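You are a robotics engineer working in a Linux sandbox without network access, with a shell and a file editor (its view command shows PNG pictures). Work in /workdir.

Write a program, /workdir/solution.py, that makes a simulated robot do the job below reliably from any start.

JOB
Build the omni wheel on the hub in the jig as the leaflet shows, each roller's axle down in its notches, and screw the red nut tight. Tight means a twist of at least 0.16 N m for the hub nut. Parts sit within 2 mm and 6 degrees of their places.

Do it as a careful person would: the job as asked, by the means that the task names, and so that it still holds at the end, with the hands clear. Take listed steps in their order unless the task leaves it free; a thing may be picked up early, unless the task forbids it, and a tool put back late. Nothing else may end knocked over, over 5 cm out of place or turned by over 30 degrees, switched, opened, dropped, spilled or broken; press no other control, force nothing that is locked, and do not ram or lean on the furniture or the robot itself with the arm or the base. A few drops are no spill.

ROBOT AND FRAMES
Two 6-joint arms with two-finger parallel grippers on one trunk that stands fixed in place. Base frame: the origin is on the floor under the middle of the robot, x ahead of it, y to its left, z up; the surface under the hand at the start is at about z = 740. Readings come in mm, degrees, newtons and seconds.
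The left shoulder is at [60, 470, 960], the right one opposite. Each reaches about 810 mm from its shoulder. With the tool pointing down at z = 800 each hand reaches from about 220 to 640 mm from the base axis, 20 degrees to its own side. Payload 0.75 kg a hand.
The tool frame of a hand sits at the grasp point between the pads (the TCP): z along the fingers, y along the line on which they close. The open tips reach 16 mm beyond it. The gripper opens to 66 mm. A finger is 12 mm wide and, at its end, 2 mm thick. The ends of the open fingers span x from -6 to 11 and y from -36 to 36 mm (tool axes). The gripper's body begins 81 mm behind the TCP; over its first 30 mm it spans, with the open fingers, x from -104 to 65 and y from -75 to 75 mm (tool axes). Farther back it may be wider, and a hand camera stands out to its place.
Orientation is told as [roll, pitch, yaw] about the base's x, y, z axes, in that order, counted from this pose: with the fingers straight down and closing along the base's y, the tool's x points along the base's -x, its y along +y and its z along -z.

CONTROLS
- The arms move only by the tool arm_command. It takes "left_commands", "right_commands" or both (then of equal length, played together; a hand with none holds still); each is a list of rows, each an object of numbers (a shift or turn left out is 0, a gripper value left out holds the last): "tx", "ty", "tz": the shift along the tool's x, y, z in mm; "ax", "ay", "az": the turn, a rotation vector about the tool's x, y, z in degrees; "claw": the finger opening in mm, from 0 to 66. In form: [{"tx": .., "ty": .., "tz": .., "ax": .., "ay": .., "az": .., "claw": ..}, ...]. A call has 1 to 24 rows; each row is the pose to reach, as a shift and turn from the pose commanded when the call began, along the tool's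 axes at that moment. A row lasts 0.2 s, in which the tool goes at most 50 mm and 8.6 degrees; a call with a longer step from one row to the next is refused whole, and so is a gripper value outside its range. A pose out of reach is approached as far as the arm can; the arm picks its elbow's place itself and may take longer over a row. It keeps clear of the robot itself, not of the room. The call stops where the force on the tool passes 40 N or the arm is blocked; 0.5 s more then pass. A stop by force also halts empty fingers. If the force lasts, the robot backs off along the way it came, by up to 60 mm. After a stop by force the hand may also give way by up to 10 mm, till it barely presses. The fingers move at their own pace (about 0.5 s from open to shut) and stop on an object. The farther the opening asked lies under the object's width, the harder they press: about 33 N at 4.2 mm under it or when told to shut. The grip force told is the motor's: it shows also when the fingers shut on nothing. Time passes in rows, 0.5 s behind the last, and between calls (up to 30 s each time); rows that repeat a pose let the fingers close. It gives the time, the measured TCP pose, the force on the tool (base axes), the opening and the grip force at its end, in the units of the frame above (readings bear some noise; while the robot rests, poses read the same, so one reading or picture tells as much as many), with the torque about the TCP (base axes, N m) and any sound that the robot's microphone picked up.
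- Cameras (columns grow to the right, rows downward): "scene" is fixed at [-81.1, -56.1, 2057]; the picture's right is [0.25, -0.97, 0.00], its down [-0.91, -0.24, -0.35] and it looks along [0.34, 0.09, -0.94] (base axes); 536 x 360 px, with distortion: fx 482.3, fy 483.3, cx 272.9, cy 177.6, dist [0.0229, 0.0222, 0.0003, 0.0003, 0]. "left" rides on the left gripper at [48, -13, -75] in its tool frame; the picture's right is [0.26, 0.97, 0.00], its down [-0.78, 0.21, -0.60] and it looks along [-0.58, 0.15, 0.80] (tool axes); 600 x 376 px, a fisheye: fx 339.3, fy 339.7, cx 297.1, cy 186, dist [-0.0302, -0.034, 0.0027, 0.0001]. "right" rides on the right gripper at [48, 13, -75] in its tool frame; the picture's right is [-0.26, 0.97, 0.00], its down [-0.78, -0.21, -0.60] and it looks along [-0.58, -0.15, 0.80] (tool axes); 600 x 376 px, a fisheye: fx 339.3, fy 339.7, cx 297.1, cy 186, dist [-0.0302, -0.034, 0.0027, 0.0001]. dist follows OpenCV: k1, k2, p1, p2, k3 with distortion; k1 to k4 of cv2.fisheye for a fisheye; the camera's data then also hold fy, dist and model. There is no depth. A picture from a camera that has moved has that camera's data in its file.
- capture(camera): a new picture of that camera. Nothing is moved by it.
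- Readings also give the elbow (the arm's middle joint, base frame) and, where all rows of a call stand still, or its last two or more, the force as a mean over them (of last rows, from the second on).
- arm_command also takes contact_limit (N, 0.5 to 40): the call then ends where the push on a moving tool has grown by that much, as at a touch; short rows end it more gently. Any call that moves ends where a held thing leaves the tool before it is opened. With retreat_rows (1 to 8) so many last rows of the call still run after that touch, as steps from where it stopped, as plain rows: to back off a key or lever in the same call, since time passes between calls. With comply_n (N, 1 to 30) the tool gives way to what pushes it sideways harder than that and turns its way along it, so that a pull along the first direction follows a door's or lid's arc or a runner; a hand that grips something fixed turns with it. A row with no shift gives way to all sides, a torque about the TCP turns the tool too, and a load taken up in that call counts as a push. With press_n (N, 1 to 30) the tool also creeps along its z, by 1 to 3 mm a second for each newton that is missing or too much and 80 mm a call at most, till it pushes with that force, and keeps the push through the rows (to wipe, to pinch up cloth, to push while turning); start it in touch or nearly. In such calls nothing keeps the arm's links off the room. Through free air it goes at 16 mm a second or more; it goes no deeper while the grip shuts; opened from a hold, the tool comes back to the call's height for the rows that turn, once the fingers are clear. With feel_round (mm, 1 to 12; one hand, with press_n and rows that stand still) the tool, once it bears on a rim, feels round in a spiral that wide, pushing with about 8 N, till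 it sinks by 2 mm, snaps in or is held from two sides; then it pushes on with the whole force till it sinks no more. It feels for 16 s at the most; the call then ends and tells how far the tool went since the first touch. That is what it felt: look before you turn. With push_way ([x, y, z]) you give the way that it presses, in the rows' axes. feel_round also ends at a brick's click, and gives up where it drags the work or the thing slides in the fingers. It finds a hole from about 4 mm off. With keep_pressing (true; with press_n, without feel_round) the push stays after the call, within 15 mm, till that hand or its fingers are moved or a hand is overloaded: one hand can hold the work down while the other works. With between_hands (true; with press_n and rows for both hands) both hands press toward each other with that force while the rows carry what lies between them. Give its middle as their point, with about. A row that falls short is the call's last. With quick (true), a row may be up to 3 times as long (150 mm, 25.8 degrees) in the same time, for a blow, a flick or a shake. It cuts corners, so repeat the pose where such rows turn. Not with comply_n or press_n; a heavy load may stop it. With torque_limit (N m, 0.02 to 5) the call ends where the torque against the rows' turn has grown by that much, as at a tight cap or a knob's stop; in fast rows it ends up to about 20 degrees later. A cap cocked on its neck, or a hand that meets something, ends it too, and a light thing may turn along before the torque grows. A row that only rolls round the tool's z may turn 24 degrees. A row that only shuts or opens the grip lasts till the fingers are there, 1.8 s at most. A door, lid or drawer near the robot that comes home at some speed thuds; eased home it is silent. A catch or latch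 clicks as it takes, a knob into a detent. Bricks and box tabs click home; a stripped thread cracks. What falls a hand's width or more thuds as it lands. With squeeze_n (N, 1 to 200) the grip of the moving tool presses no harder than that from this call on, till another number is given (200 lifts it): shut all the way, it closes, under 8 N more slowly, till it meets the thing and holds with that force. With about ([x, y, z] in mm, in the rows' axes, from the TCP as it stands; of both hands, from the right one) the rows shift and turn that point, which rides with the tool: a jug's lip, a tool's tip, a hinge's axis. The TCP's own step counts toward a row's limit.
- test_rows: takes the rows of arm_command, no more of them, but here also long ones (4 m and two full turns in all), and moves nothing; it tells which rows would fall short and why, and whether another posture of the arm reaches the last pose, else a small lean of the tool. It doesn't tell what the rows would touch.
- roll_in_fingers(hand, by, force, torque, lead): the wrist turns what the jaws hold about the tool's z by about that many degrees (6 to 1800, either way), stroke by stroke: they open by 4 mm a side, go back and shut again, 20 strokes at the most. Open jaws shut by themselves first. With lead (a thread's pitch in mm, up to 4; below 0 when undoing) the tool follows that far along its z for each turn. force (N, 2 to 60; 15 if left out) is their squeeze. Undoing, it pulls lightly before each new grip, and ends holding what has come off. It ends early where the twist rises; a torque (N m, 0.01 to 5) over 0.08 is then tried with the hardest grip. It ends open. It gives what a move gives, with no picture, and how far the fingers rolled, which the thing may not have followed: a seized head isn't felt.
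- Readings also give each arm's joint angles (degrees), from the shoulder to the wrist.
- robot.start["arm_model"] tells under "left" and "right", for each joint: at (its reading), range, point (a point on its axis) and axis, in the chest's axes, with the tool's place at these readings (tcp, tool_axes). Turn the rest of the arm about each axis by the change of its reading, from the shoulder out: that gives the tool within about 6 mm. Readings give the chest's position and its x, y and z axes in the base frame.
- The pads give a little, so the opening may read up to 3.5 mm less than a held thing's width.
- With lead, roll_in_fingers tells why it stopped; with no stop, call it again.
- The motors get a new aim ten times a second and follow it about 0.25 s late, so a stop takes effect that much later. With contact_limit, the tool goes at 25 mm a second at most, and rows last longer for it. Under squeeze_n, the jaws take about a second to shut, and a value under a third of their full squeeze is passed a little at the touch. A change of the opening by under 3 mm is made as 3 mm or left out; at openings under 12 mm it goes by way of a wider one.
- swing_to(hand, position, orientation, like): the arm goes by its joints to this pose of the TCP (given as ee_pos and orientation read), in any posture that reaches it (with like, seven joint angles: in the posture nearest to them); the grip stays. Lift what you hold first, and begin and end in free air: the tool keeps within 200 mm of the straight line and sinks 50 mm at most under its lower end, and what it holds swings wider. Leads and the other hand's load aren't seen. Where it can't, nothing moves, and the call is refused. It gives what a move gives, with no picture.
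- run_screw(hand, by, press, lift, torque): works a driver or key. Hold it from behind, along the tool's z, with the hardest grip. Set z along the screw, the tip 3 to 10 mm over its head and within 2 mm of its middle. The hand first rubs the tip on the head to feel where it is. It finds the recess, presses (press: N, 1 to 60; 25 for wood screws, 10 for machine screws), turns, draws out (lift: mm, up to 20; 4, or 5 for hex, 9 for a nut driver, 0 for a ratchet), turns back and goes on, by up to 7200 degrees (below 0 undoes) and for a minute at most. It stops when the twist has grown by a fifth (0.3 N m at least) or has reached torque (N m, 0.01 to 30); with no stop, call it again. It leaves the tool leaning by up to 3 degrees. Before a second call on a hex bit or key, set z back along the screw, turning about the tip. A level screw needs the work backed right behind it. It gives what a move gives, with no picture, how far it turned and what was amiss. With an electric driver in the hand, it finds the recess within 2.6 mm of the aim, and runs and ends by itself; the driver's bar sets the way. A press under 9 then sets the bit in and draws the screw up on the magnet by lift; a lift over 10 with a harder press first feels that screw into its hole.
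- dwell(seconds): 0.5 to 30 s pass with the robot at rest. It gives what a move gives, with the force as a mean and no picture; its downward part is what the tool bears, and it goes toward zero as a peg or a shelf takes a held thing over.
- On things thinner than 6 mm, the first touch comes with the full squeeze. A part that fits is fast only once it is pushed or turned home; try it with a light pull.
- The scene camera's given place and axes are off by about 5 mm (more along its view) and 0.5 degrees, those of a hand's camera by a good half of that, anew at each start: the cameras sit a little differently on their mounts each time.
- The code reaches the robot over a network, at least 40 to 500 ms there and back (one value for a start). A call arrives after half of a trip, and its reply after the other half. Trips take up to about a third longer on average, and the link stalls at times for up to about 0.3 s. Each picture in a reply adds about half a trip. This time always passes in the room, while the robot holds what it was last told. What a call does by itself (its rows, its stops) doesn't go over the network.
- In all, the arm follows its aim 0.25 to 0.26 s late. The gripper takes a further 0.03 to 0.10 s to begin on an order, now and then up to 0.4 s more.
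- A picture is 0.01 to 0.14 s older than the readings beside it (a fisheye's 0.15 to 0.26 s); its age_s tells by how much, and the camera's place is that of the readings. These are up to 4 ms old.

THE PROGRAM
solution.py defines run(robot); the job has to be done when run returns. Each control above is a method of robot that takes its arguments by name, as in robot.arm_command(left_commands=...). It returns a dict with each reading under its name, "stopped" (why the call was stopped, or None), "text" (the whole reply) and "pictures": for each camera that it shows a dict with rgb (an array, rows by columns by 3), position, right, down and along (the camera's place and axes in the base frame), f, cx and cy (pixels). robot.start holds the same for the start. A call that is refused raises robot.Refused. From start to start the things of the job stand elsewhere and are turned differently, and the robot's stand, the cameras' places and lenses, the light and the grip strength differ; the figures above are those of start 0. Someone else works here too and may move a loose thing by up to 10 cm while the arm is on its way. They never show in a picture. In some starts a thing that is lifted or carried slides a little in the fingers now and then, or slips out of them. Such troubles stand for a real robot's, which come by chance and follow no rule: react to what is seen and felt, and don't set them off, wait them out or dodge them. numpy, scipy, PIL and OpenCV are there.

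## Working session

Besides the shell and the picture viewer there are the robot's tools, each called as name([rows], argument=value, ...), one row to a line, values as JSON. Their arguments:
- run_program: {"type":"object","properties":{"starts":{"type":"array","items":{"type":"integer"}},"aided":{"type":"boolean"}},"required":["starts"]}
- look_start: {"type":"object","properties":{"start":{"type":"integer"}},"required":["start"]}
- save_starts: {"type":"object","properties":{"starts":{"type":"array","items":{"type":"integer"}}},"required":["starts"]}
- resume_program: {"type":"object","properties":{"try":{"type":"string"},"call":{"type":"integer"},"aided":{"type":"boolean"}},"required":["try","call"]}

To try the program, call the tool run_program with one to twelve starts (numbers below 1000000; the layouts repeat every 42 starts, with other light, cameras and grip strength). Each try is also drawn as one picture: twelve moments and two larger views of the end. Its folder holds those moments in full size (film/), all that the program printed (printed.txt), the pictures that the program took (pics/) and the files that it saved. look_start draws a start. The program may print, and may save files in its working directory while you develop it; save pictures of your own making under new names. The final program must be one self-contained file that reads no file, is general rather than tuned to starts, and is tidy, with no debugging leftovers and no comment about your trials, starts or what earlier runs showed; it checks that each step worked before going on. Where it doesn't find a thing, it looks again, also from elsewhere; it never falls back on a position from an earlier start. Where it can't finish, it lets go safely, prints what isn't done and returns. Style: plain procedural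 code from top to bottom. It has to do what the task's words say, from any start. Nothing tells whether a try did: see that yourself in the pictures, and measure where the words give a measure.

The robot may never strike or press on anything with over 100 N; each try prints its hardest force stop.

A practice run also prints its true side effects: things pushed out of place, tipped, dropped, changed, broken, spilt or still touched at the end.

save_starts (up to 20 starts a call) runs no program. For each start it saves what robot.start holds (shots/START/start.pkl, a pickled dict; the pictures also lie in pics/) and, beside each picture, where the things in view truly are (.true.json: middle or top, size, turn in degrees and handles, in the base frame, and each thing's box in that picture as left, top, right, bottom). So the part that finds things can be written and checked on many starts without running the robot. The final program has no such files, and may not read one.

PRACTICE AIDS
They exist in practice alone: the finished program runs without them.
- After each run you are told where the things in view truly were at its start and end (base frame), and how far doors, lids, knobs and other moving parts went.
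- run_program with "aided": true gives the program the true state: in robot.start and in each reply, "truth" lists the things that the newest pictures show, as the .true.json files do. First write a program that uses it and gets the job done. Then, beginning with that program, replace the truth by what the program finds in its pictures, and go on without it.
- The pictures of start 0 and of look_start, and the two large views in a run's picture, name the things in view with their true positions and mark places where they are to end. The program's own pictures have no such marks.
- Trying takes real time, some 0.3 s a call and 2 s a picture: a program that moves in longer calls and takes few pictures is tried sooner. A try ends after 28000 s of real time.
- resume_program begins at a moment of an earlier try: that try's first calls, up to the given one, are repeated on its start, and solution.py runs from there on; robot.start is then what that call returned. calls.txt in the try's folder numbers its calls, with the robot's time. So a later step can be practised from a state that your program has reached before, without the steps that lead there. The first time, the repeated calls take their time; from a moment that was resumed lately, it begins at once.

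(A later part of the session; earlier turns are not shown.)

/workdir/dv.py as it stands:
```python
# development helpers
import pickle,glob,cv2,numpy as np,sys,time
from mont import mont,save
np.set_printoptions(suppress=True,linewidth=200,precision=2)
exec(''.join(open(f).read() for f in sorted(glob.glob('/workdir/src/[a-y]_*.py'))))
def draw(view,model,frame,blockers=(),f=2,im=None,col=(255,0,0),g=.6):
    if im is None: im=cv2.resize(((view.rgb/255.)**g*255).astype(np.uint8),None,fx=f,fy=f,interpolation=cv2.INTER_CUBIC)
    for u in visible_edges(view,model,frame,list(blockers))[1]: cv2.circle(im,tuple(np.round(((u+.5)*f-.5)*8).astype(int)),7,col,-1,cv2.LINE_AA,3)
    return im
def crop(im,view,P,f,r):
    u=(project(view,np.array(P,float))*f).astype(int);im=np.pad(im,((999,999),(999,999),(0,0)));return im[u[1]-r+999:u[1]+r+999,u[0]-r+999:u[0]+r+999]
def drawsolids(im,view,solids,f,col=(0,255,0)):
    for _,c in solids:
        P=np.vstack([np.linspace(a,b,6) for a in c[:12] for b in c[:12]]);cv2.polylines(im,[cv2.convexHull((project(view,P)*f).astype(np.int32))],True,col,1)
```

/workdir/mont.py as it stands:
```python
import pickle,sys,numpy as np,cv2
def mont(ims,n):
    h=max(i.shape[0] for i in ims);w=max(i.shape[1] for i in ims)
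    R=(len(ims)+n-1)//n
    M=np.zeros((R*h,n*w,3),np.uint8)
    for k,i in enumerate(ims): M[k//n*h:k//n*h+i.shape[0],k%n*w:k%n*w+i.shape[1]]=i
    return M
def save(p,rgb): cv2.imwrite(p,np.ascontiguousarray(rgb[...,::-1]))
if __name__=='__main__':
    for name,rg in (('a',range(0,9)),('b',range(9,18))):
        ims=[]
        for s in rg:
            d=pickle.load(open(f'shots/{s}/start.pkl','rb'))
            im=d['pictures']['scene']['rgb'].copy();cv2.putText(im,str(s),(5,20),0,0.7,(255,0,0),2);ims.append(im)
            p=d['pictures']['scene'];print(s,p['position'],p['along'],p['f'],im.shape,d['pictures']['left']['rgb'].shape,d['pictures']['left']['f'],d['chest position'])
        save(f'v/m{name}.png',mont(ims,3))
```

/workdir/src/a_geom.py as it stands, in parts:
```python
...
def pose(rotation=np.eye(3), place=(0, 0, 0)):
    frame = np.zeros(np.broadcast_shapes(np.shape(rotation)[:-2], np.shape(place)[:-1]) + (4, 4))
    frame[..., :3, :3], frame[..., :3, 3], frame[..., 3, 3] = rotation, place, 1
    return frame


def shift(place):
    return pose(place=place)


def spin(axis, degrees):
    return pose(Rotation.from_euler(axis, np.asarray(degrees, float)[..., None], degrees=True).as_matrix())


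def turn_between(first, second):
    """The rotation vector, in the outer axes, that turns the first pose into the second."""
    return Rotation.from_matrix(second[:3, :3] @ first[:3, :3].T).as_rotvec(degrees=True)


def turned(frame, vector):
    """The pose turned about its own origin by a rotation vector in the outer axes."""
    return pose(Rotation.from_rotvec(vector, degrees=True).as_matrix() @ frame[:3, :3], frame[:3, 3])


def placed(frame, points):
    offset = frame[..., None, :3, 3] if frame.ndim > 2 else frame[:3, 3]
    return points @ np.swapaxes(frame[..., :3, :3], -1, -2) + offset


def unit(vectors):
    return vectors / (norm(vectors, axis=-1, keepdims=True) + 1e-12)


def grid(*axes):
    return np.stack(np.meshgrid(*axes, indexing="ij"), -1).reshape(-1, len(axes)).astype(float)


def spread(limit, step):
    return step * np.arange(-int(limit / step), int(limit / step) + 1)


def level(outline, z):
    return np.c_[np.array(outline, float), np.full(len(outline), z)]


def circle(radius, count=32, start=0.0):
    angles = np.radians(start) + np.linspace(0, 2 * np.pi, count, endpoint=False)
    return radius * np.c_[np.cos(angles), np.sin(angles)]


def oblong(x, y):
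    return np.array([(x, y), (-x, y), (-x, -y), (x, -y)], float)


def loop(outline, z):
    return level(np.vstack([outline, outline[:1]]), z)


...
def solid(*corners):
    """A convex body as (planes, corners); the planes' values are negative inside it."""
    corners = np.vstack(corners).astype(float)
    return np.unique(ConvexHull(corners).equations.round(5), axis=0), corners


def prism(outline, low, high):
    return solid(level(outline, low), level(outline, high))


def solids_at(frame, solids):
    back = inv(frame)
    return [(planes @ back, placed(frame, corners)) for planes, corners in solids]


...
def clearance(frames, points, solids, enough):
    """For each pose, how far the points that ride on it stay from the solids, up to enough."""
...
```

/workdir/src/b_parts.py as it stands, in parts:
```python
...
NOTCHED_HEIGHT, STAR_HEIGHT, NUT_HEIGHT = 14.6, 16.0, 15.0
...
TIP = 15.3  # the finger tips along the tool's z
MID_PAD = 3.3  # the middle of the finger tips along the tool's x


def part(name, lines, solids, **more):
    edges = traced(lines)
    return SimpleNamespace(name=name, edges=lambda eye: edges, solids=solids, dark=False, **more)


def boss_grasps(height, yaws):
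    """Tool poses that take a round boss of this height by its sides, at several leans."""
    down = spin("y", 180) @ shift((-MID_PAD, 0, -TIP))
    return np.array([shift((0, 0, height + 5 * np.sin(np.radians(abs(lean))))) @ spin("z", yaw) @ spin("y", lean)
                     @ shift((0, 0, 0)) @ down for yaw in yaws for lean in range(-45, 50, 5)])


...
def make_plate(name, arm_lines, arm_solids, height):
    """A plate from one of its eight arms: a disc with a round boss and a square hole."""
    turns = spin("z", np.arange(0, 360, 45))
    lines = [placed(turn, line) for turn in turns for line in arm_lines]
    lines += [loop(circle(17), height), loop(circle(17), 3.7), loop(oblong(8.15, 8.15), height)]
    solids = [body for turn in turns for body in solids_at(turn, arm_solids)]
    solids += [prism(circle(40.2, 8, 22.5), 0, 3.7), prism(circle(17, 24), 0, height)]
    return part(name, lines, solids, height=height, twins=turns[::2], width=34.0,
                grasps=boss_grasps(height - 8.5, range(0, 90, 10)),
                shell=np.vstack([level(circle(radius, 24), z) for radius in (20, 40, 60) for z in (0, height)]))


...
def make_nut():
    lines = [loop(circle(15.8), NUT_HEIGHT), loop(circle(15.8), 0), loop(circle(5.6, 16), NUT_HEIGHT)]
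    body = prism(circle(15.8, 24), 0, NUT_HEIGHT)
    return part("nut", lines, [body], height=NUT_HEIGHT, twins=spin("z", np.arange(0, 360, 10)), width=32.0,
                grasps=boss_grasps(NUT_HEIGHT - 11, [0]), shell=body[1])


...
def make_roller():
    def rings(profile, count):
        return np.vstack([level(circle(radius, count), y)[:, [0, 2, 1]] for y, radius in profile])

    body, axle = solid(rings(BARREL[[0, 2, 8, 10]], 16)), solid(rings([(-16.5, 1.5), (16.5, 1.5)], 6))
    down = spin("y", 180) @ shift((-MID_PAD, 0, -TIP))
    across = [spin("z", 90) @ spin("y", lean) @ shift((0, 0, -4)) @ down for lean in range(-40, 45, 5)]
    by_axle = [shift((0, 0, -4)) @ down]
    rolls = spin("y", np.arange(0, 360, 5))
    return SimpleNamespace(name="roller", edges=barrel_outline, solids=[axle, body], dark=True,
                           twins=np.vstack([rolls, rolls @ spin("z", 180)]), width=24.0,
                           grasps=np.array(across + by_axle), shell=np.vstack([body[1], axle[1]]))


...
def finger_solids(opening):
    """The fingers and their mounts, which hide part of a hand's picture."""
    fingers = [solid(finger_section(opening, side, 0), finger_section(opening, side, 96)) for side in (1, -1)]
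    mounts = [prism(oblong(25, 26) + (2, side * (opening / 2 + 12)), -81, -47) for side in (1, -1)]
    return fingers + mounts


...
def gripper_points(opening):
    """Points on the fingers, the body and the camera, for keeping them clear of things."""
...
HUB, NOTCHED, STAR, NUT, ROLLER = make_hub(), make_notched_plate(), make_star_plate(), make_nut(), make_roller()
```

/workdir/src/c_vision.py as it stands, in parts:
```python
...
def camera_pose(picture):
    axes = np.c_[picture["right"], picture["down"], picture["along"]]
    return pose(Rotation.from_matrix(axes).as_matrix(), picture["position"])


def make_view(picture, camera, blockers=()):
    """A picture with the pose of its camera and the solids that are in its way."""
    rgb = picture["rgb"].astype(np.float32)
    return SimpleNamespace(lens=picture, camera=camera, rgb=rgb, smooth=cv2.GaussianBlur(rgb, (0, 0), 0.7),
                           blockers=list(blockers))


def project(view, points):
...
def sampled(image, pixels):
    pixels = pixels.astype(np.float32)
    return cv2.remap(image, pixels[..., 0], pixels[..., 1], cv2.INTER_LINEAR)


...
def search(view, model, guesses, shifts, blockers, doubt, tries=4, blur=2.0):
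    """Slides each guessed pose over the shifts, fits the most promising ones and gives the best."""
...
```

View /workdir/v/a.png

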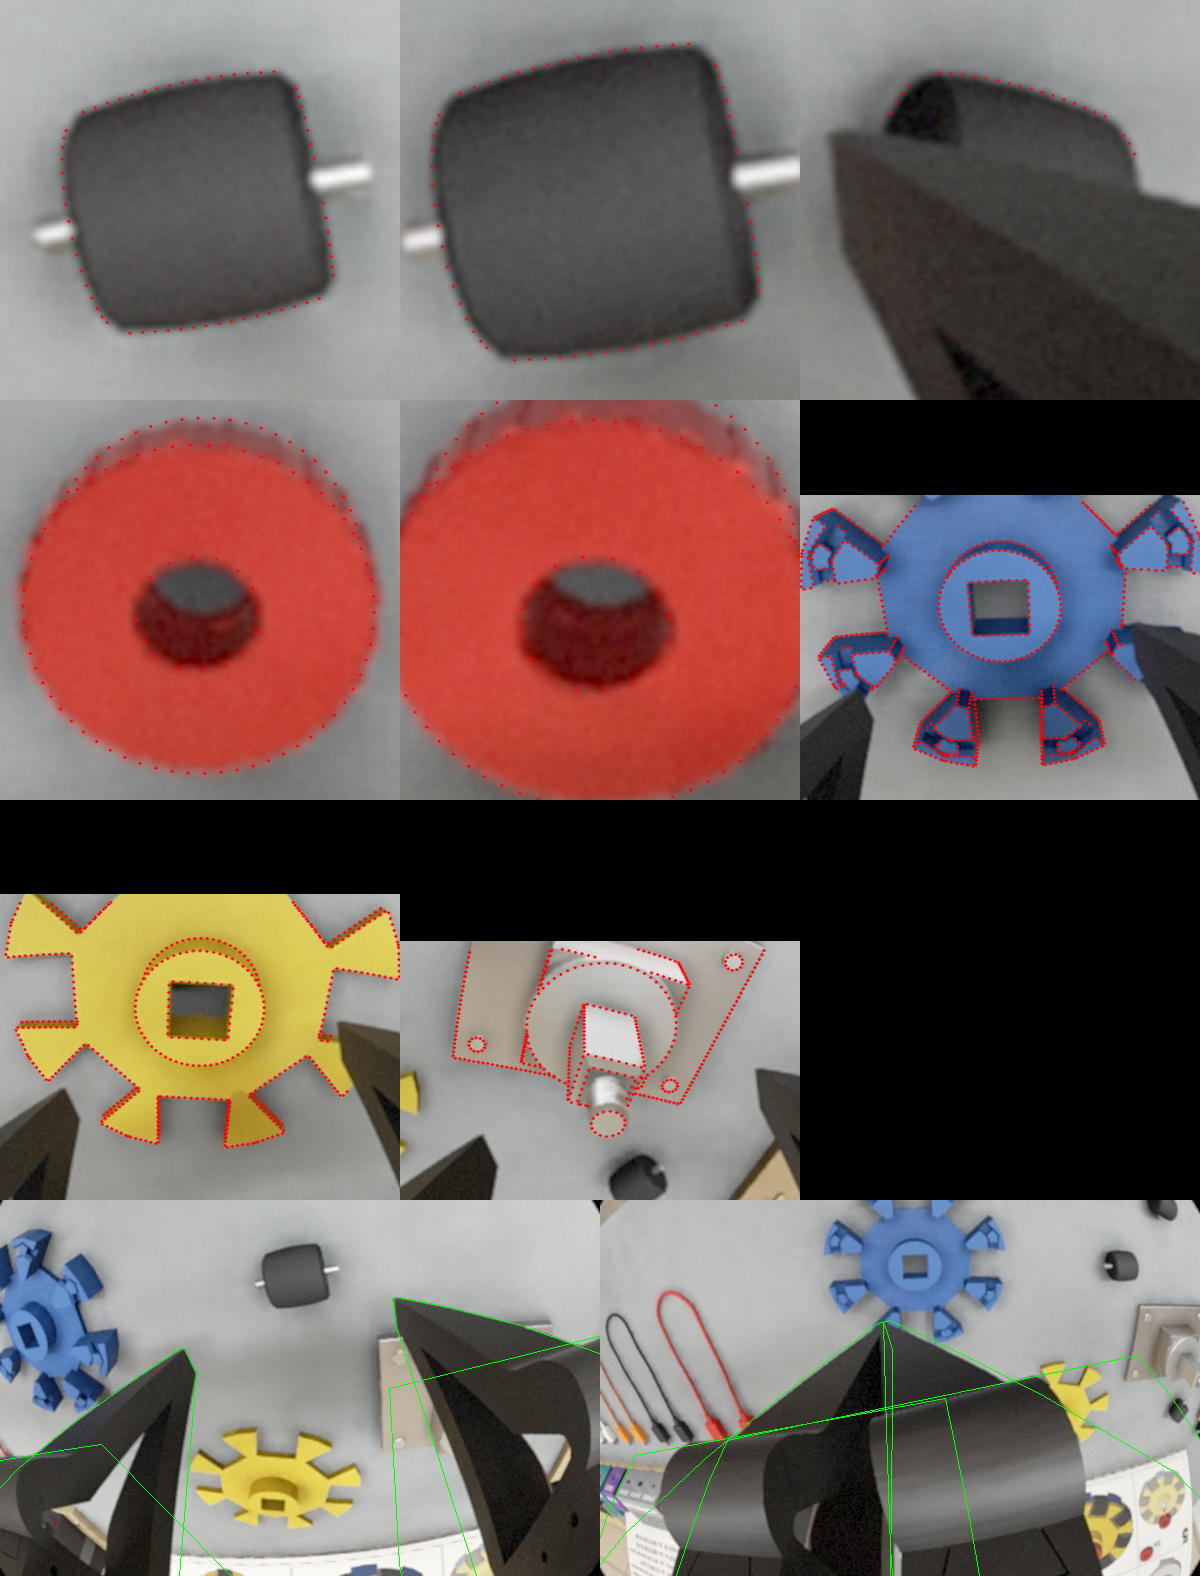

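```bash
cd /workdir && df -h . | tail -1 && ls runs/007_start0/pics | head -6 && python - <<'E'
import re
s=open('src/b_parts.py').read()
s=s.replace("prism(oblong(25, 26) + (2, side * (opening / 2 + 12)), -81, -47)","prism(oblong(25, 17) + (2, side * (opening / 2 + 12)), -81, -47)")
s=s.replace("""    down = spin("y", 180) @ shift((-MID_PAD, 0, -TIP))
    return np.array([shift((0, 0, height + 5 * np.sin(np.radians(abs(lean))))) @ spin("z", yaw) @ spin("y", lean)
                     @ shift((0, 0, 0)) @ down for yaw in yaws for lean in range(-45, 50, 5)])""",
"""    return np.array([shift(UP * (height + 5 * np.sin(np.radians(abs(lean))))) @ spin("z", yaw) @ spin("y", lean) @ TIPS_DOWN
                     for yaw in yaws for lean in range(-45, 50, 5)])""")
s=s.replace("""    down = spin("y", 180) @ shift((-MID_PAD, 0, -TIP))
""","").replace("@ down","@ TIPS_DOWN")
s=s.replace("""MID_PAD = 3.3  # the middle of the finger tips along the tool's x
""","""TIPS = np.array([3.3, 0.0, TIP])  # the point midway between them, in the tool's axes
TIPS_DOWN = spin("y", 180) @ shift(-TIPS)  # the tool pointing down with that point at the origin
""")
s=s.replace("loop(circle(5.6, 16), NUT_HEIGHT)","loop(circle(5.3, 16), NUT_HEIGHT)").replace("circle(15.8)","circle(15.7)")
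s=s.replace("twins=turns[::2], width=34.0,","twins=turns[::2], bulk=prism(circle(61, 16), 0, height),")
s=s.replace("""twins=spin("z", np.arange(0, 360, 10)), width=32.0,""","""twins=spin("z", np.arange(0, 360, 10)), bulk=body,""")
s=s.replace("""rolls @ spin("z", 180)]), width=24.0,""","""rolls @ spin("z", 180)]), bulk=prism(circle(16, 12), -12, 12),""")
s=s.replace("grasps=boss_grasps(height - 8.5, range(0, 90, 10)),","grasps=grasps, widths=np.full(len(grasps), 34.0), lift=0.0,")
s=s.replace("    return part(name, lines, solids, height=height,","    grasps = boss_grasps(height - 8.5, range(0, 90, 10))\n    return part(name, lines, solids, height=height,")
s=s.replace("grasps=boss_grasps(NUT_HEIGHT - 11, [0]), shell=body[1])","grasps=grasps, widths=np.full(len(grasps), 31.5), lift=0.0, shell=body[1])")
s=s.replace("    return part(\"nut\",","    grasps = boss_grasps(NUT_HEIGHT - 11, [0])\n    return part(\"nut\",")
s=s.replace("grasps=np.array(across + by_axle), shell","grasps=np.array(across + by_axle), widths=np.array([24.0] * len(across) + [33.0]),\n                           lift=12.0, shell")
open('src/b_parts.py','w').write(s)
E
cat > src/d_survey.py <<'E'
# ------------------------------------------------------------------ the map of the table

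CELL = 2.0
MAP_X, MAP_Y = np.arange(140, 900, CELL), np.arange(-660, 660, CELL)
MAP = grid(MAP_X, MAP_Y).reshape(len(MAP_X), len(MAP_Y), 2)


def from_above(view, height):
    """The picture spread out on the map at this height, in units of the table top's colour."""
    top = sampled(view.rgb, project(view, np.dstack([MAP, np.full(MAP.shape[:2], TABLE + height)])))
    middle = top[(abs(MAP[..., 0] - 470) < 150) & (abs(MAP[..., 1]) < 300)]
    usual = np.median(middle, 0)
    for _ in range(3):
        usual = np.median(middle[norm(middle - usual, axis=1) < 0.3 * norm(usual)], 0)
    return top / usual


def colours_of(top):
    """Masks for the colours that tell the things on the table apart."""
    light = top.mean(2)
    red, green, blue = np.moveaxis(top, 2, 0) / (3 * light + 0.05)
    yellow = (green - blue > 0.2) & (red - green < 0.2)
    return SimpleNamespace(blue=blue - red > 0.17, yellow=yellow, red=(red - green > 0.27) & ~yellow,
                           dark=(light < 0.42) & (abs(red - blue) < 0.15),
                           tan=(red - blue > 0.11) & (red - green < 0.15) & ~yellow & (light > 0.5),
                           white=top.min(2) > 1.13, grey=(abs(red - blue) < 0.06) & (light > 0.55) & (light < 1.2))


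def share_within(mask, inner, outer):
    """For each cell, the mean of the mask over a ring around it."""
    radius = np.hypot(*np.meshgrid(*[spread(outer, CELL)] * 2))
    ring = ((radius >= inner) & (radius <= outer)).astype(np.float32)
    return cv2.filter2D(mask.astype(np.float32), -1, ring / ring.sum())


def peaks_of(scores, least, apart, count):
    scores, found = cv2.GaussianBlur(scores.astype(np.float32), (0, 0), 1), []
    while len(found) < count and scores.max() > least:
        found.append(MAP[np.unravel_index(scores.argmax(), scores.shape)])
        scores[norm(MAP - found[-1], axis=2) < apart] = 0
    return found


def largest_patch(mask, trim):
    """The largest connected part of the mask once everything thinner than trim is taken off."""
    brush = cv2.getStructuringElement(cv2.MORPH_ELLIPSE, (int(trim / CELL) | 1,) * 2)
    labels = cv2.connectedComponents(cv2.morphologyEx(mask.astype(np.uint8), cv2.MORPH_OPEN, brush))[1]
    return labels == 1 + np.bincount(labels.ravel(), minlength=2)[1:].argmax()


def filled_hull(mask):
    filled = np.zeros(mask.shape, np.uint8)
    if mask.any():
        cv2.fillConvexPoly(filled, cv2.convexHull(cv2.findNonZero(mask.astype(np.uint8))), 1)
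    return filled > 0


def leaflet_solids(sheet):
    """The leaflet as a wedge that stands on the sheet's near edge and leans back."""
    outline = cv2.approxPolyDP(cv2.convexHull(MAP[sheet].astype(np.float32)), 6, True)[:, 0].astype(float)
    sides = [side for side in zip(outline, np.roll(outline, 1, 0)) if abs(side[0][1] - side[1][1]) > 200]
    if not sides:
        return []
    foot = np.array(min(sides, key=lambda side: side[0][0] + side[1][0]))
    back = unit(foot[0] - foot[1])[::-1] * (1, -1)
    back *= np.sign(back[0])
    return [solid(level(foot, TABLE), level(foot + 200 * back, TABLE), level(foot + 115 * back, TABLE + 270))]


def map_table(view):
    """Notes the bare table top, the parts board and the leaflet; gives the area where parts may lie."""
    colours = colours_of(from_above(view, 3))
    sheet = filled_hull(largest_patch(colours.white & (MAP[..., 0] > 450), 8))
    area = filled_hull(largest_patch(colours.grey & ~sheet, 24)) & ~sheet
    board = largest_patch(colours_of(from_above(view, 9)).tan & area, 16)
    job.board = []
    if board.sum() * CELL ** 2 > 12000:
        job.board = [prism(cv2.boxPoints(cv2.minAreaRect(MAP[board].astype(np.float32))), TABLE - 20, TABLE + 9)]
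    job.fixtures = [prism(oblong(900, 900), TABLE - 200, TABLE)] + job.board + (leaflet_solids(sheet) if sheet.any() else [])
    job.room = CELL * cv2.distanceTransform((colours.grey & area).astype(np.uint8), cv2.DIST_L2, 5)
    return area


def floor_under(place):
    on_board = any((planes @ (*place[:2], TABLE, 1)).max() < 0 for planes, _ in job.board)
    return TABLE + 9 * on_board


def spot_hubs(view, area):
    """Poses at which the scene picture may show the hub, the likeliest first."""
    top = from_above(view, 20)
    colours = colours_of(top)
    other = colours.blue | colours.yellow | colours.red | colours.dark | ~area
    detail = np.minimum(norm(np.gradient(top.mean(2)), axis=0), 0.06) / 0.06
    scores = share_within(detail, 0, 34) - 2 * share_within(other, 0, 38)
    fits = [search(view, HUB, shift((*place, TABLE)) @ spin("z", np.arange(0, 180, 7.5)), grid(spread(24, 2), spread(24, 2), [0]),
                   [], (10, 10, 0.5, 0.2, 0.2, 10), tries=2, blur=0.8) for place in peaks_of(scores, 0.1, 60, 4)]
    return [result.pose for result in sorted(fits, key=lambda result: -result.share)]


def spot_parts(view, area):
    """The loose parts that the scene picture seems to show, as (model, place), the likeliest first."""
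    low, high = colours_of(from_above(view, 6)), colours_of(from_above(view, 12))
    plain = low.grey | low.tan
    spotted = []
    for model, mask, inner, outer, count in ((NOTCHED, low.blue, 48, 68, 2), (STAR, low.yellow, 48, 68, 2),
                                             (NUT, low.red, 15, 24, 3), (ROLLER, high.dark, 11, 24, 11)):
        around = share_within(plain, outer, outer + 8) - 2 * share_within(mask, outer, outer + 8)
        scores = (share_within(mask, 0, inner) + 0.3 * (around - 1)) * area
        spotted += [(model, np.r_[place, floor_under(place) + model.lift]) for place in peaks_of(scores, 0.42, 1.8 * inner, count)]
    return spotted


E
cat > t2.py <<'E'
from dv import *
import json
ims=[]
for s in range(32):
    p=pickle.load(open(f'shots/{s}/start.pkl','rb'))['pictures']['scene'];v=make_view(p,camera_pose(p));t0=time.time()
    T=json.load(open(f'shots/{s}/pics/000_scene.true.json'))['things']
    area=map_table(v);H=spot_hubs(v,area);P=spot_parts(v,area);o=f'{s} {time.time()-t0:.1f}s '
    h=[t['centre'] for t in T if t['name']=='wheel hub'];off=np.zeros(2)
    if h and H: o+=f"hub {(H[0][:2,3]-h[0][:2]).round()} {(np.degrees(np.arctan2(H[0][1,0],H[0][0,0]))+90)%180-90:.1f} "
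    for m,n in ((NOTCHED,'notched plate'),(STAR,'star plate'),(NUT,'hub nut'),(ROLLER,'rubber roller')):
        C=np.array([t['centre'] for t in T if t['name']==n]).reshape(-1,3)
        o+=f" {n[:4]}{len(C)}:"+''.join('+' if len(C) and norm(C-q,axis=1).min()<28 else '-' for mm,q in P if mm is m)
    print(o,len(job.board),len(job.fixtures))
    if s in (1,3,6,8,10,13,14,19,21,27,29,30):
        im=(from_above(v,3)*150).clip(0,255).astype(np.uint8);im[~area]//=2;px=lambda q:(int((q[1]-MAP_Y[0])/CELL),int((q[0]-MAP_X[0])/CELL))
        for m,q in P: cv2.circle(im,px(q),{'roller':10,'nut':12}.get(m.name,32),(0,255,0),2)
        if H: cv2.polylines(im,[np.array([px(q) for q in placed(H[0],level(oblong(40,50),0))])],True,(255,0,255),2)
        for _,c in job.fixtures[1:]: cv2.polylines(im,[np.array([px(q) for q in c[:4]])],True,(255,0,0),2)
        ims.append(cv2.resize(im[::-1,::-1],None,fx=.6,fy=.6,interpolation=cv2.INTER_AREA))
save('v/a.png',mont(ims,3))
E
python t2.py
```

```text
/dev/vda        252G  1.7G   80G   3% /
000_left.json
000_left.png
000_right.json
000_right.png
000_scene.json
000_scene.png
0 1.2s hub [-3.  0.] 0.1  notc1:+ star1: hub 1:+ rubb8:+++++-+---- 1 3
1 1.2s hub [-98. 162.] -0.4  notc1:+ star1:+ hub 1:+-- rubb8:+++++++---- 1 3
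2 1.1s hub [-8.  2.] 0.2  notc1: star1: hub 1:+ rubb8:++++------- 0 2
3 1.2s hub [-5. 14.] -0.9  notc1:+ star1:+ hub 1:+-- rubb8:+++++--+-+- 1 3
4 1.1s hub [  5. -12.] -0.5  notc1: star1: hub 1:+ rubb8:++++++--- 0 2
5 1.3s hub [ -6. -24.] 1.2  notc1:+ star1:+ hub 1:+-- rubb8:+++++---+-- 1 3
6 1.1s hub [17. -9.] 1.2  notc1:+ star1: hub 1:+ rubb8:++++++++--- 1 3
7 1.1s hub [ 169. -697.] -0.2  notc1: star1:+ hub 1:--- rubb8:++++------+ 1 3
8 1.2s hub [ 199. -692.] -1.7  notc1: star1: hub 1:--- rubb8:----------- 0 2
9 1.2s hub [3. 5.] 0.7  notc1:+ star1:+ hub 1:+-- rubb8:+--++++--++ 1 3
10 1.3s hub [ 6. 19.] -0.0  notc1:+ star1:- hub 1:+-- rubb8:+++++-++--- 1 3
11 1.2s hub [11. -4.] -0.5  notc1: star1: hub 1:-- rubb8:+++++------ 1 3
12 1.2s hub [ 7. -2.] -0.6  notc1: star1:+ hub 1:+-- rubb8:++-++-+++-- 1 3
13 1.2s hub [-10.   4.] 0.6  notc1:+ star1:+ hub 1:+-- rubb8:++++++-+--- 1 3
14 1.0s hub [-256.  322.] -1.1  notc1: star1: hub 1: rubb8:------ 0 2
15 1.2s hub [-1.  9.] -1.1  notc1: star1: hub 1:+-- rubb8:+++-+-+++-- 1 3
16 1.1s hub [12.  5.] -0.5  notc1: star1:+ hub 1:-- rubb8:++-+-++-++- 1 3
17 1.2s hub [144. 655.] 54.2  notc1: star1:+ hub 1:+-- rubb8:+-++--+---- 0 2
18 1.1s hub [-2.  6.] -0.5  notc1:+ star1: hub 1:+ rubb8:++++------- 0 2
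19 1.2s hub [ 10. -12.] -0.1  notc1:+ star1:+ hub 1:- rubb8:++++++++--- 1 3
20 1.2s hub [ 86. 139.] -80.6  notc1:+ star1: hub 1:+-- rubb8:++++++----- 1 3
21 1.1s hub [ 9. -8.] -0.6  notc1:+ star1: hub 1:+-- rubb8:+++++++---+ 0 2
22 1.2s hub [-117.  172.] 0.5  notc1:- star1: hub 1:+-- rubb8:++++++---+- 1 3
23 1.1s hub [-1.  3.] -0.1  notc1:+ star1: hub 1:+ rubb8:+++++++---- 0 2
24 1.1s hub [4. 3.] -87.3  notc1:+ star1: hub 1:+-- rubb8:++++--++--- 0 2
25 1.1s hub [7. 7.] -0.6  notc1:+ star1: hub 1:+-- rubb8:+++--+++--- 1 3
26 1.2s hub [-1. -3.] -0.0  notc1:+ star1:+ hub 1:+-- rubb8:-+-+-+----+ 1 3
27 1.2s hub [2. 3.] 0.6  notc1:+ star1:+ hub 1:+-- rubb8:+--++++---+ 1 3
28 1.2s hub [ 2. 12.] 0.3  notc1: star1:+ hub 1:--+ rubb8:++++++----+ 1 3
29 1.1s hub [ 147. -614.] -32.0  notc1:+ star1:+ hub 1:+-- rubb7:+---------- 0 2
30 1.2s hub [ 7. -1.] -0.7  notc1:+ star1: hub 1:+-- rubb8:+++--+--+-- 0 2
31 1.1s hub [-13.  -4.] 1.0  notc1: star1: hub 1:+ rubb8:++++------- 1 3
```

View /workdir/v/a.png

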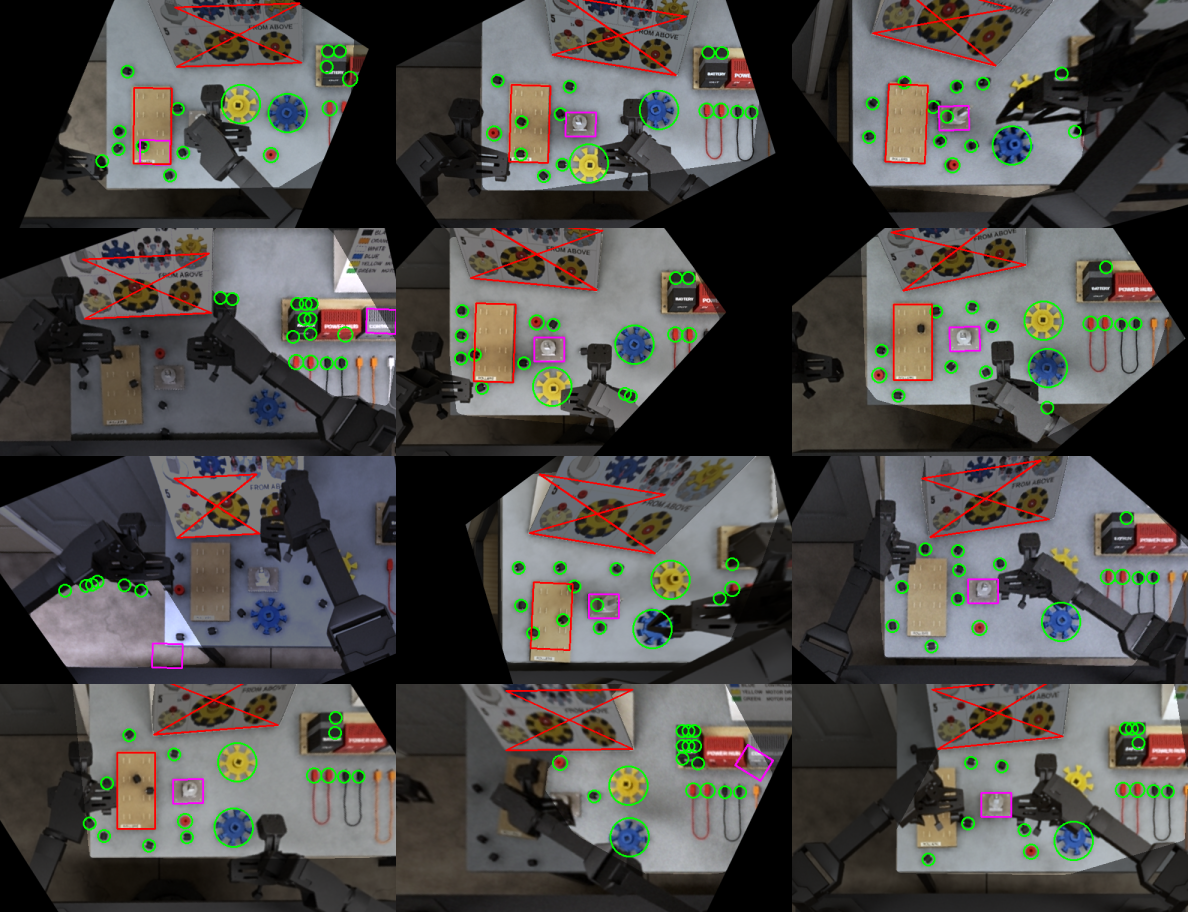

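```bash
cd /workdir && python - <<'E'
s=open('src/d_survey.py').read()
a=s.index('    middle = top[');b=s.index('    return top / usual')
s=s[:a]+'''    middle = top[(abs(MAP[..., 0] - 470) < 150) & (abs(MAP[..., 1]) < 300)] + 1
    middle = np.log(middle[middle.mean(1) > 0.5 * np.percentile(middle.mean(1), 80)])
    tints = (middle - middle.mean(1, keepdims=True))[::20]
    commonest = tints[(norm(tints[:, None] - tints[::4], axis=2) < 0.02).sum(1).argmax()]
    usual = np.exp(np.median(middle[norm(middle - middle.mean(1, keepdims=True) - commonest, axis=1) < 0.03], 0))
'''+s[b:]
s=s.replace("dark=(light < 0.42) & (abs(red - blue) < 0.15),","dark=(light < 0.42) & (np.ptp(top, axis=2) < 0.17),")
s=s.replace('''def largest_patch(mask, trim):
    """The largest connected part of the mask once everything thinner than trim is taken off."""''','''def large_patches(mask, trim, share=1.0):
    """The connected parts of the mask that have this share of the largest one's size; thin bits do not count."""''')
s=s.replace("    return labels == 1 + np.bincount(labels.ravel(), minlength=2)[1:].argmax()","    sizes = np.bincount(labels.ravel(), minlength=2)\n    return (labels > 0) & (sizes[labels] >= share * sizes[1:].max())")
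s=s.replace("largest_patch(colours.grey & ~sheet, 24)","large_patches(colours.grey & ~sheet, 24, 0.15)").replace("largest_patch","large_patches")
s=s.replace('''        around = share_within(plain, outer, outer + 8) - 2 * share_within(mask, outer, outer + 8)
        scores = (share_within(mask, 0, inner) + 0.3 * (around - 1)) * area
''','''        around = share_within(plain, outer, outer + 8)
        scores = (share_within(mask, 0, inner) - 0.5 * share_within(mask, outer, outer + 8)) * (around > 0.4) * area * nearness
''').replace("    spotted = []\n","    nearness = np.interp(norm(MAP - job.hub.pose[:2, 3], axis=2), (370, 420, 700), (1, 0.6, 0.4))\n    spotted = []\n").replace("peaks_of(scores, 0.42,","peaks_of(scores, 0.3,")
open('src/d_survey.py','w').write(s)
t=open('t2.py').read().replace("P=spot_parts(v,area);","job.hub=SimpleNamespace(pose=shift([t['centre'] for t in T if t['name']=='wheel hub'][0]));P=spot_parts(v,area);")
open('t2.py','w').write(t)
E
cat > src/e_motion.py <<'E'
# ------------------------------------------------------------------ moving the arms
# Each arm has three poses: its aim (what the motors are told), its reading, and its true pose,
# which is the reading corrected by what the hand's camera last saw of the hub or the wheel.

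SHOULDERS = {"left": np.array([60.0, 470.0, 960.0]), "right": np.array([60.0, -470.0, 960.0])}
UPPER_ARM, FOREARM, HAND_LENGTH = 305.94, 300.0, 199.7
FINGERS_DOWN = np.diag([-1.0, 1.0, -1.0])


def tool_at(hand, joints):
    """The tool's pose for waist, shoulder, elbow, and the wrist's roll, pitch and roll."""
    waist, shoulder, elbow, roll, pitch, twist = np.moveaxis(np.asarray(joints, float), -1, 0)
    return (shift(SHOULDERS[hand]) @ spin("z", waist) @ spin("y", shoulder) @ shift(UP * UPPER_ARM) @ spin("y", elbow)
            @ shift(UP * FOREARM) @ spin("z", roll) @ spin("y", pitch) @ spin("z", twist) @ shift(UP * HAND_LENGTH))


def joints_for(hand, tool, straightest=0.0):
    """The joints that give the tool's pose; out of reach, the elbow stays at its straightest."""
    x, y, z = np.moveaxis(tool[..., :3, 3] - HAND_LENGTH * tool[..., :3, 2] - SHOULDERS[hand], -1, 0)
    bend = (x * x + y * y + z * z - UPPER_ARM ** 2 - FOREARM ** 2) / (2 * UPPER_ARM * FOREARM)
    elbow = np.arccos(np.clip(bend, -1, np.cos(np.radians(straightest))))
    shoulder = np.arctan2(np.hypot(x, y), z) - np.arctan2(FOREARM * np.sin(elbow), UPPER_ARM + FOREARM * np.cos(elbow))
    waist, shoulder, elbow = np.degrees([np.arctan2(y, x), shoulder, elbow])
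    wrist = spin("y", -shoulder - elbow) @ spin("z", -waist) @ tool
    angles = np.degrees([np.arctan2(wrist[..., 1, 2], wrist[..., 0, 2]), np.arccos(wrist[..., 2, 2].clip(-1, 1)),
                         np.arctan2(wrist[..., 2, 1], -wrist[..., 2, 0])])
    return np.stack([waist, shoulder, elbow, *angles], -1)


def as_true(hand, reading):
    arm = job.arms[hand]
    return pose(arm.turn @ reading[..., :3, :3], reading[..., :3, 3] + arm.offset)


def as_read(hand, true):
    arm = job.arms[hand]
    return pose(arm.turn.T @ true[..., :3, :3], true[..., :3, 3] - arm.offset)


def tool_now(hand):
    return as_true(hand, job.arms[hand].reading)


def note_readings(reply):
    for hand, arm in job.arms.items():
        angles = Rotation.from_euler("xyz", reply[hand + "_orientation"], degrees=True)
        arm.reading = pose(angles.as_matrix() @ FINGERS_DOWN, reply[hand + "_ee_pos"])
        arm.opening = reply[hand + "_gripper_width"]
    return reply


def with_sag(hand, joints, rising):
    """The aim at which the soft arm comes to these joints; its shoulder lags most while it rises."""
    reach = norm((tool_at(hand, joints)[:3, 3] - SHOULDERS[hand])[:2])
    shoulder = 0.15 + 0.0035 * reach if rising else 0.0006 * reach
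    return tool_at(hand, joints - np.array([0, shoulder, 0.5, 0, 0, 0]))


def swing(hand, aim):
    """Moves by the joints in free air; this also fixes the aim that later rows count from."""
    angles = Rotation.from_matrix(aim[:3, :3] @ FINGERS_DOWN).as_euler("xyz", degrees=True)
    note_readings(job.robot.swing_to(hand=hand, position=aim[:3, 3].tolist(), orientation=angles.tolist()))
    job.arms[hand].aim = aim


def stay(hand):
    """Sets the aim to where the arm is, which lets go of any push."""
    swing(hand, with_sag(hand, joints_for(hand, job.arms[hand].reading, 12), False))


def send(hand, aims, claw=None, **options):
    """Plays the aims as rows and tells whether they ran to their end."""
    arm = job.arms[hand]
    path, last = [], arm.aim
    for aim in aims:
        step, turn = aim[:3, 3] - last[:3, 3], turn_between(last, aim)
        count = max(1, int(np.ceil(max(norm(step) / 45, norm(turn) / 7))))
        path += [shift(step * share) @ turned(last, turn * share) for share in np.arange(1, count + 1) / count]
        last = aim
    for first in range(0, len(path), 16):
        rows = []
        for aim in path[first:first + 16]:
            change = inv(arm.aim) @ aim
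            values = np.r_[change[:3, 3], Rotation.from_matrix(change[:3, :3]).as_rotvec(degrees=True)]
            rows.append(dict(zip(("tx", "ty", "tz", "ax", "ay", "az"), values.tolist())))
            if claw is not None:
                rows[-1]["claw"] = float(claw)
        reply = note_readings(job.robot.arm_command(**{hand + "_commands": rows}, **options))
        arm.aim = aim
        if reply["stopped"] or "out of reach" in reply["text"]:
            stay(hand)
            return False
    return True


def follow(hand, path, claw=None, **options):
    """Takes the tool through true poses, allowing for the arm's sag."""
    joints = joints_for(hand, np.array([job.arms[hand].reading, *as_read(hand, np.array(path))]), 13)
    rising = np.diff(joints[:, 1]) < -0.05
    job.arms[hand].sway = 0
    return send(hand, [with_sag(hand, *step) for step in zip(joints[1:], rising)], claw, **options)


def move_straight(hand, step, claw=None):
    """A straight move that begins gently, for leaving a tight place."""
    shares = np.linspace(0, 1, 3 + int(norm(step) / 8))[1:] ** 1.5
    return follow(hand, shift(shares[:, None] * step) @ tool_now(hand), claw)


def nudge(hand, step):
    """Shifts the aim by a small step without turning it; a sideways reversal first takes up the waist's friction."""
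    arm = job.arms[hand]
    sideways = np.cross(UP, arm.reading[:3, 3] - SHOULDERS[hand])
    sway = step @ unit(sideways)
    if abs(sway) > 0.25:
        step = step + (np.sign(sway) - arm.sway) * 0.0017 * sideways
        arm.sway = np.sign(sway)
    return send(hand, [shift(step) @ arm.aim])


def obstacles(but=None):
    """The solids of everything on the table."""
    things = [thing for thing in job.things if thing is not but and all(thing is not arm.held for arm in job.arms.values())]
    return job.fixtures + [body for thing in things
                           for body in solids_at(thing.pose, thing.model.solids if thing.measured else [thing.model.bulk])]


def travel(hand, goal, claw=None):
    """Goes to a true pose over whatever is in the way, no higher than needed, and arrives from above."""
    arm = job.arms[hand]
    start = tool_now(hand)
    ends = joints_for(hand, np.array([arm.reading, as_read(hand, goal)]), 13)
    count = 4 * int(np.ceil(max(abs(ends[1] - ends[0]) / (3.2, 4, 7, 6.5, 6.5, 6.5)) + 1e-3))
    path = as_true(hand, tool_at(hand, np.linspace(*ends, count + 1)))
    path[:, 2, 3] = np.linspace(start[2, 3], goal[2, 3], count + 1)

    points = np.vstack([gripper_points(opening) for opening in {arm.opening, claw or arm.opening}])
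    if arm.held:
        points = np.vstack([points, placed(arm.in_hand, arm.held.model.shell)])
    lifts = np.arange(0, 200, 10)
    gaps = clearance((shift(lifts[:, None, None] * UP) @ path).reshape(-1, 4, 4), points, obstacles(), 18).reshape(len(lifts), -1)
    run = np.r_[0, np.cumsum(norm(np.diff(placed(path, points[::10]), axis=0), axis=2).max(1))]
    wanted = np.minimum(np.minimum(gaps[0, 0] + 0.4 * run, gaps[0, -1] + 0.4 * (run[-1] - run)), 17) - 0.5
    needed = lifts[(gaps < wanted).sum(0).clip(None, len(lifts) - 1)]
    needed = (needed - 0.7 * (abs(run - run[:, None]) - 25).clip(0)).max(1)

    route = shift(needed[:, None] * UP) @ path
    route = [*route[0 if needed[0] > 3 else 4:-1:4], shift(UP * max(needed[-1], 9)) @ goal, shift(UP * 4) @ goal, goal, goal]
    arm.parked = False
    return follow(hand, route, claw)


def park_pose(hand, waist=45):
    return tool_at(hand, (waist if hand == "left" else -waist, -25, 120, 0, 85, 0))


def park(hand):
    """Takes the hand up and aside, out of the other's way and out of the scene camera's view."""
    if not job.arms[hand].parked:
        travel(hand, as_true(hand, park_pose(hand)))
        job.arms[hand].parked = True


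def use(hand):
    park("left" if hand == "right" else "right")


def glide(hand, point, goal, way, until, stride=3.5, steer=True):
    """Steps a point of the tool along the way toward its goal, until it is that far short of it.

    Each step corrects the drift across the way. The result is how far short the point ended,
    which is more than asked if something held it up.
    """
    lag = 0.0
    for _ in range(30):
        here = placed(tool_now(hand), point)
        short = (goal - here) @ way
        if short < until + 0.7 or lag > 7:
            break
        step = min(stride, short - until) * way
        if not nudge(hand, step + 0.7 * steer * (goal - here - short * way)):
            break
        lag = max(0.0, lag + (step + here - placed(tool_now(hand), point)) @ way)
    return float((goal - placed(tool_now(hand), point)) @ way)


def set_claw(hand, opening, **options):
    send(hand, [job.arms[hand].aim], opening, **options)


E
cat > src/f_plan.py <<'E'
# ------------------------------------------------------------------ choosing grasps

def posture_costs(hand, tools):
    """How awkward each true pose is for the arm; infinite where it cannot take it."""
    _, shoulder, elbow, roll, pitch, twist = joints_for(hand, as_read(hand, tools)).T
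    lean = np.degrees(np.arccos(-tools[:, 2, 2].clip(-1, 1)))
    costs = ((lean / 20) ** 2 + ((38 - elbow).clip(0) / 10) ** 2 + ((35 - pitch).clip(0) / 8) ** 2 + (twist / 170) ** 2
             + ((abs(twist) - 150).clip(0) / 10) ** 2)
    possible = (elbow > 16) & (shoulder < 79) & (pitch > 15) & (pitch < 120) & (abs(roll) < 110) & (abs(twist) < 168) & (lean < 55)
    return np.where(possible, costs, np.inf)


def tool_options(hand, model, frame, grasps, openings, solids, least_gap=0.3):
    """For each grasp, the least cost and the best tool pose among the part's equivalent poses at frame."""
    tools = frame @ model.twins @ grasps[:, None]
    costs = posture_costs(hand, tools.reshape(-1, 4, 4)).reshape(tools.shape[:2])
    for opening in np.unique(openings):
        which = np.isfinite(costs) & (np.asarray(openings) == opening)[:, None]
        if which.any():
            gaps = clearance(tools[which], gripper_points(opening), solids, 4)
            costs[which] += np.where(gaps < least_gap, np.inf, 0.4 * (4 - gaps) ** 2)
    best = np.arange(len(grasps)), costs.argmin(1)
    return costs[best], tools[best]


def pick_options(hand, thing, frame):
    """Costs, tool poses and openings for taking the thing if it lay at frame."""
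    model = thing.model
    solids = obstacles(but=thing) + (solids_at(frame, model.solids[:-1]) if model in (NOTCHED, STAR) else [])
    wide, narrow = (tool_options(hand, model, frame, model.grasps, model.widths + spare, solids) for spare in (12, 6))
    tight = narrow[0] + 1.5 < wide[0]
    return (np.where(tight, narrow[0] + 1.5, wide[0]), np.where(tight[:, None, None], narrow[1], wide[1]),
            model.widths + np.where(tight, 6, 12))


def place_options(hand, thing, frame, grasps=None):
    """Costs and tool poses for letting go of the thing at frame."""
    model = thing.model
    solids = obstacles(but=thing) + (solids_at(frame, model.solids[:-1]) if model in (NOTCHED, STAR) else [])
    openings = model.widths + 5 if grasps is None else [job.arms[hand].opening + 6]
    costs, tools = tool_options(hand, model, shift(UP * 1.2) @ frame, model.grasps if grasps is None else grasps, openings, solids)
    return costs, shift(UP * -1.2) @ tools


def make_plan(cost, hand, picks, places, seat):
    index = (picks[0] + places[0]).argmin()
    return SimpleNamespace(cost=cost + picks[0][index] + places[0][index], hand=hand, pick=picks[1][index],
                           opening=picks[2][index], grasp=index, place=places[1][index], seat=seat)


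def free_spots(thing):
    """Bare places on the table, between the two arms, where the thing could be put down."""
    size = norm(thing.model.shell[:, :2], axis=1).max()
    scores = (job.room > size + 10) * (1 + np.minimum(job.room - size, 30) / 30 - norm(MAP - (330, 0), axis=2) / 500)
    return peaks_of(scores, 0.05, 50, 5)


def plan_move(thing, seats):
    """The best way to bring the thing to one of the seats; if no hand can do it in one go, its first leg.

    seats holds (pose, costs and tool poses by hand). A plan without a seat puts the thing down on the table.
    """
    picks = {hand: pick_options(hand, thing, thing.pose) for hand in HANDS}
    direct = [make_plan(0.7 * job.arms[hand].parked - seat.urgency, hand, picks[hand], seat.options[hand], seat)
              for seat in seats for hand in HANDS]
    best = min(direct, key=lambda plan: plan.cost)
    if best.cost < 9 + 10 * thing.moves:
        return best
    model = thing.model
    yaws = {"roller": range(0, 180, 45), "nut": [0]}.get(model.name, (0, 30, 60))
    for spot in free_spots(thing):
        for frame in shift((*spot, TABLE + model.lift)) @ spin("z", list(yaws)):
            onward = {hand: pick_options(hand, thing, frame) for hand in HANDS}
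            rest = min((onward[hand][0] + seat.options[hand][0]).min() - seat.urgency for seat in seats for hand in HANDS)
            for hand in HANDS:
                if rest + picks[hand][0].min() + 4 + 10 * thing.moves < best.cost:
                    plan = make_plan(rest + 4 + 10 * thing.moves, hand, picks[hand], place_options(hand, thing, frame), None)
                    plan.spot = frame
                    best = min(best, plan, key=lambda option: option.cost)
    return best


def make_seat(thing, frame):
    options = {hand: place_options(hand, thing, frame) for hand in HANDS}
    least = min(costs.min() for costs, _ in options.values())
    return SimpleNamespace(pose=frame, options=options, urgency=1.2 * least if np.isfinite(least) else 0.0)


def viewpoint(hand, place, distance):
    """An easy tool pose from which the hand's camera sees the place, this far beyond the finger tips."""
    leans = spin("z", np.arange(0, 360, 15))[:, None] @ spin("y", np.arange(0, 55, 5)) @ spin("z", -np.arange(0, 360, 15))[:, None]
    tools = (shift(place) @ leans.reshape(-1, 1, 4, 4) @ spin("z", np.arange(0, 360, 30)) @ TIPS_DOWN
             @ shift((0.2 * distance - 5, 0, -distance))).reshape(-1, 4, 4)
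    costs = posture_costs(hand, tools) + (tools[:, 2, 0] + 0.2) * 2
    best = np.argsort(costs)[:150]
    costs = costs[best] + (25 - clearance(tools[best], gripper_points(50), obstacles(), 25))
    return costs.min(), tools[best[costs.argmin()]]


E
cat > t3.py <<'E'
from dv import *
import json
rng=np.random.default_rng(0)
def thing(m,f): return SimpleNamespace(model=m,pose=f,measured=True,moves=0)
for s in map(int,sys.argv[1:]):
    T={}
    for c in ('scene','left','right'):
        for t in json.load(open(f'shots/{s}/pics/000_{c}.true.json'))['things']: T[(t['name'],tuple(t['centre']))]=t
    job.arms={h:SimpleNamespace(turn=Rotation.from_rotvec(unit(rng.normal(size=3))*5,degrees=True).as_matrix(),offset=rng.normal(size=3)*6,held=None,parked=False) for h in HANDS}
    job.things=[];job.fixtures=[prism(oblong(900,900),540,740)]
    for (n,c),t in T.items():
        m={'wheel hub':HUB,'notched plate':NOTCHED,'star plate':STAR,'hub nut':NUT,'rubber roller':ROLLER}.get(n)
        if m: job.things.append(thing(m,shift((c[0],c[1],c[2] if m is ROLLER else 740))@spin('z',t['yaw'])))
        if n=='parts board': job.fixtures+=solids_at(shift((c[0],c[1],740))@spin('z',t['yaw']),[prism(oblong(130,65),-20,9)])
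    hub=[t for t in job.things if t.model is HUB][0];hx,hy=hub.pose[:2,3];o=f'{s} hub {hx:.0f},{hy:.0f}: ';t0=time.time()
    def room():
        R=np.minimum(np.minimum(MAP[...,0]-(hx-220),hx+185-MAP[...,0]),np.minimum(hy+370-MAP[...,1],MAP[...,1]-(hy-380)))
        for t in job.things:
            if t.pose[2,3]<765: R=np.minimum(R,norm(MAP-t.pose[:2,3],axis=2)-{'roller':14,'nut':16}.get(t.model.name,60))
        job.room=np.minimum(R,np.maximum(abs(MAP[...,0]-hx+10)-65,abs(MAP[...,1]-hy-175)-130))
    def do(t,seats):
        global o
        for k in range(3):
            room();p=plan_move(t,seats);o+=f"{p.hand[0]}{p.cost+(p.seat.urgency if p.seat else 0):.0f}"+('>' if not p.seat else ' ')
            if p.seat: t.pose=p.seat.pose;return p.seat
            t.pose=p.spot;t.moves+=1
    g=lambda m:[t for t in job.things if t.model is m]
    b=g(NOTCHED)[0];do(b,[make_seat(b,hub.pose@shift(UP*31.5))]);o+='| '
    F=[b.pose@spin('z',45*k)@shift(SEAT) for k in range(8)];R=g(ROLLER);job.things+=(ghost:=[thing(ROLLER,f) for f in F])
    seats=[make_seat(t,t.pose) for t in ghost];job.things=job.things[:-8];pk=' '.join('/'.join('%.0f'%x.options[h][0].min() for h in HANDS) for x in seats)
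    for r in R:
        x=do(r,seats);seats=[y for y in seats if y is not x]
    o+='| ';b=g(STAR)[0];do(b,[make_seat(b,hub.pose@shift(UP*46.1))]);b=g(NUT)[0];do(b,[make_seat(b,hub.pose@shift(UP*62.1))])
    print(o,'  pockets',pk,f'{time.time()-t0:.0f}s',flush=True)
E
(python t3.py 0 6 13 27 9 14 > v/o1.txt 2>&1 & python t3.py 10 1 3 12 22 8 > v/o2.txt 2>&1; wait); cat v/o1.txt v/o2.txt
```

```text
Traceback (most recent call last):
  File "/workdir/t3.py", line 15, in <module>
    hub=[t for t in job.things if t.model is HUB][0];hx,hy=hub.pose[:2,3];o=f'{s} hub {hx:.0f},{hy:.0f}: ';t0=time.time()
                                                     ^^^^^
ValueError: not enough values to unpack (expected 2, got 1)
Traceback (most recent call last):
  File "/workdir/t3.py", line 15, in <module>
    hub=[t for t in job.things if t.model is HUB][0];hx,hy=hub.pose[:2,3];o=f'{s} hub {hx:.0f},{hy:.0f}: ';t0=time.time()
                                                     ^^^^^
ValueError: not enough values to unpack (expected 2, got 1)
```

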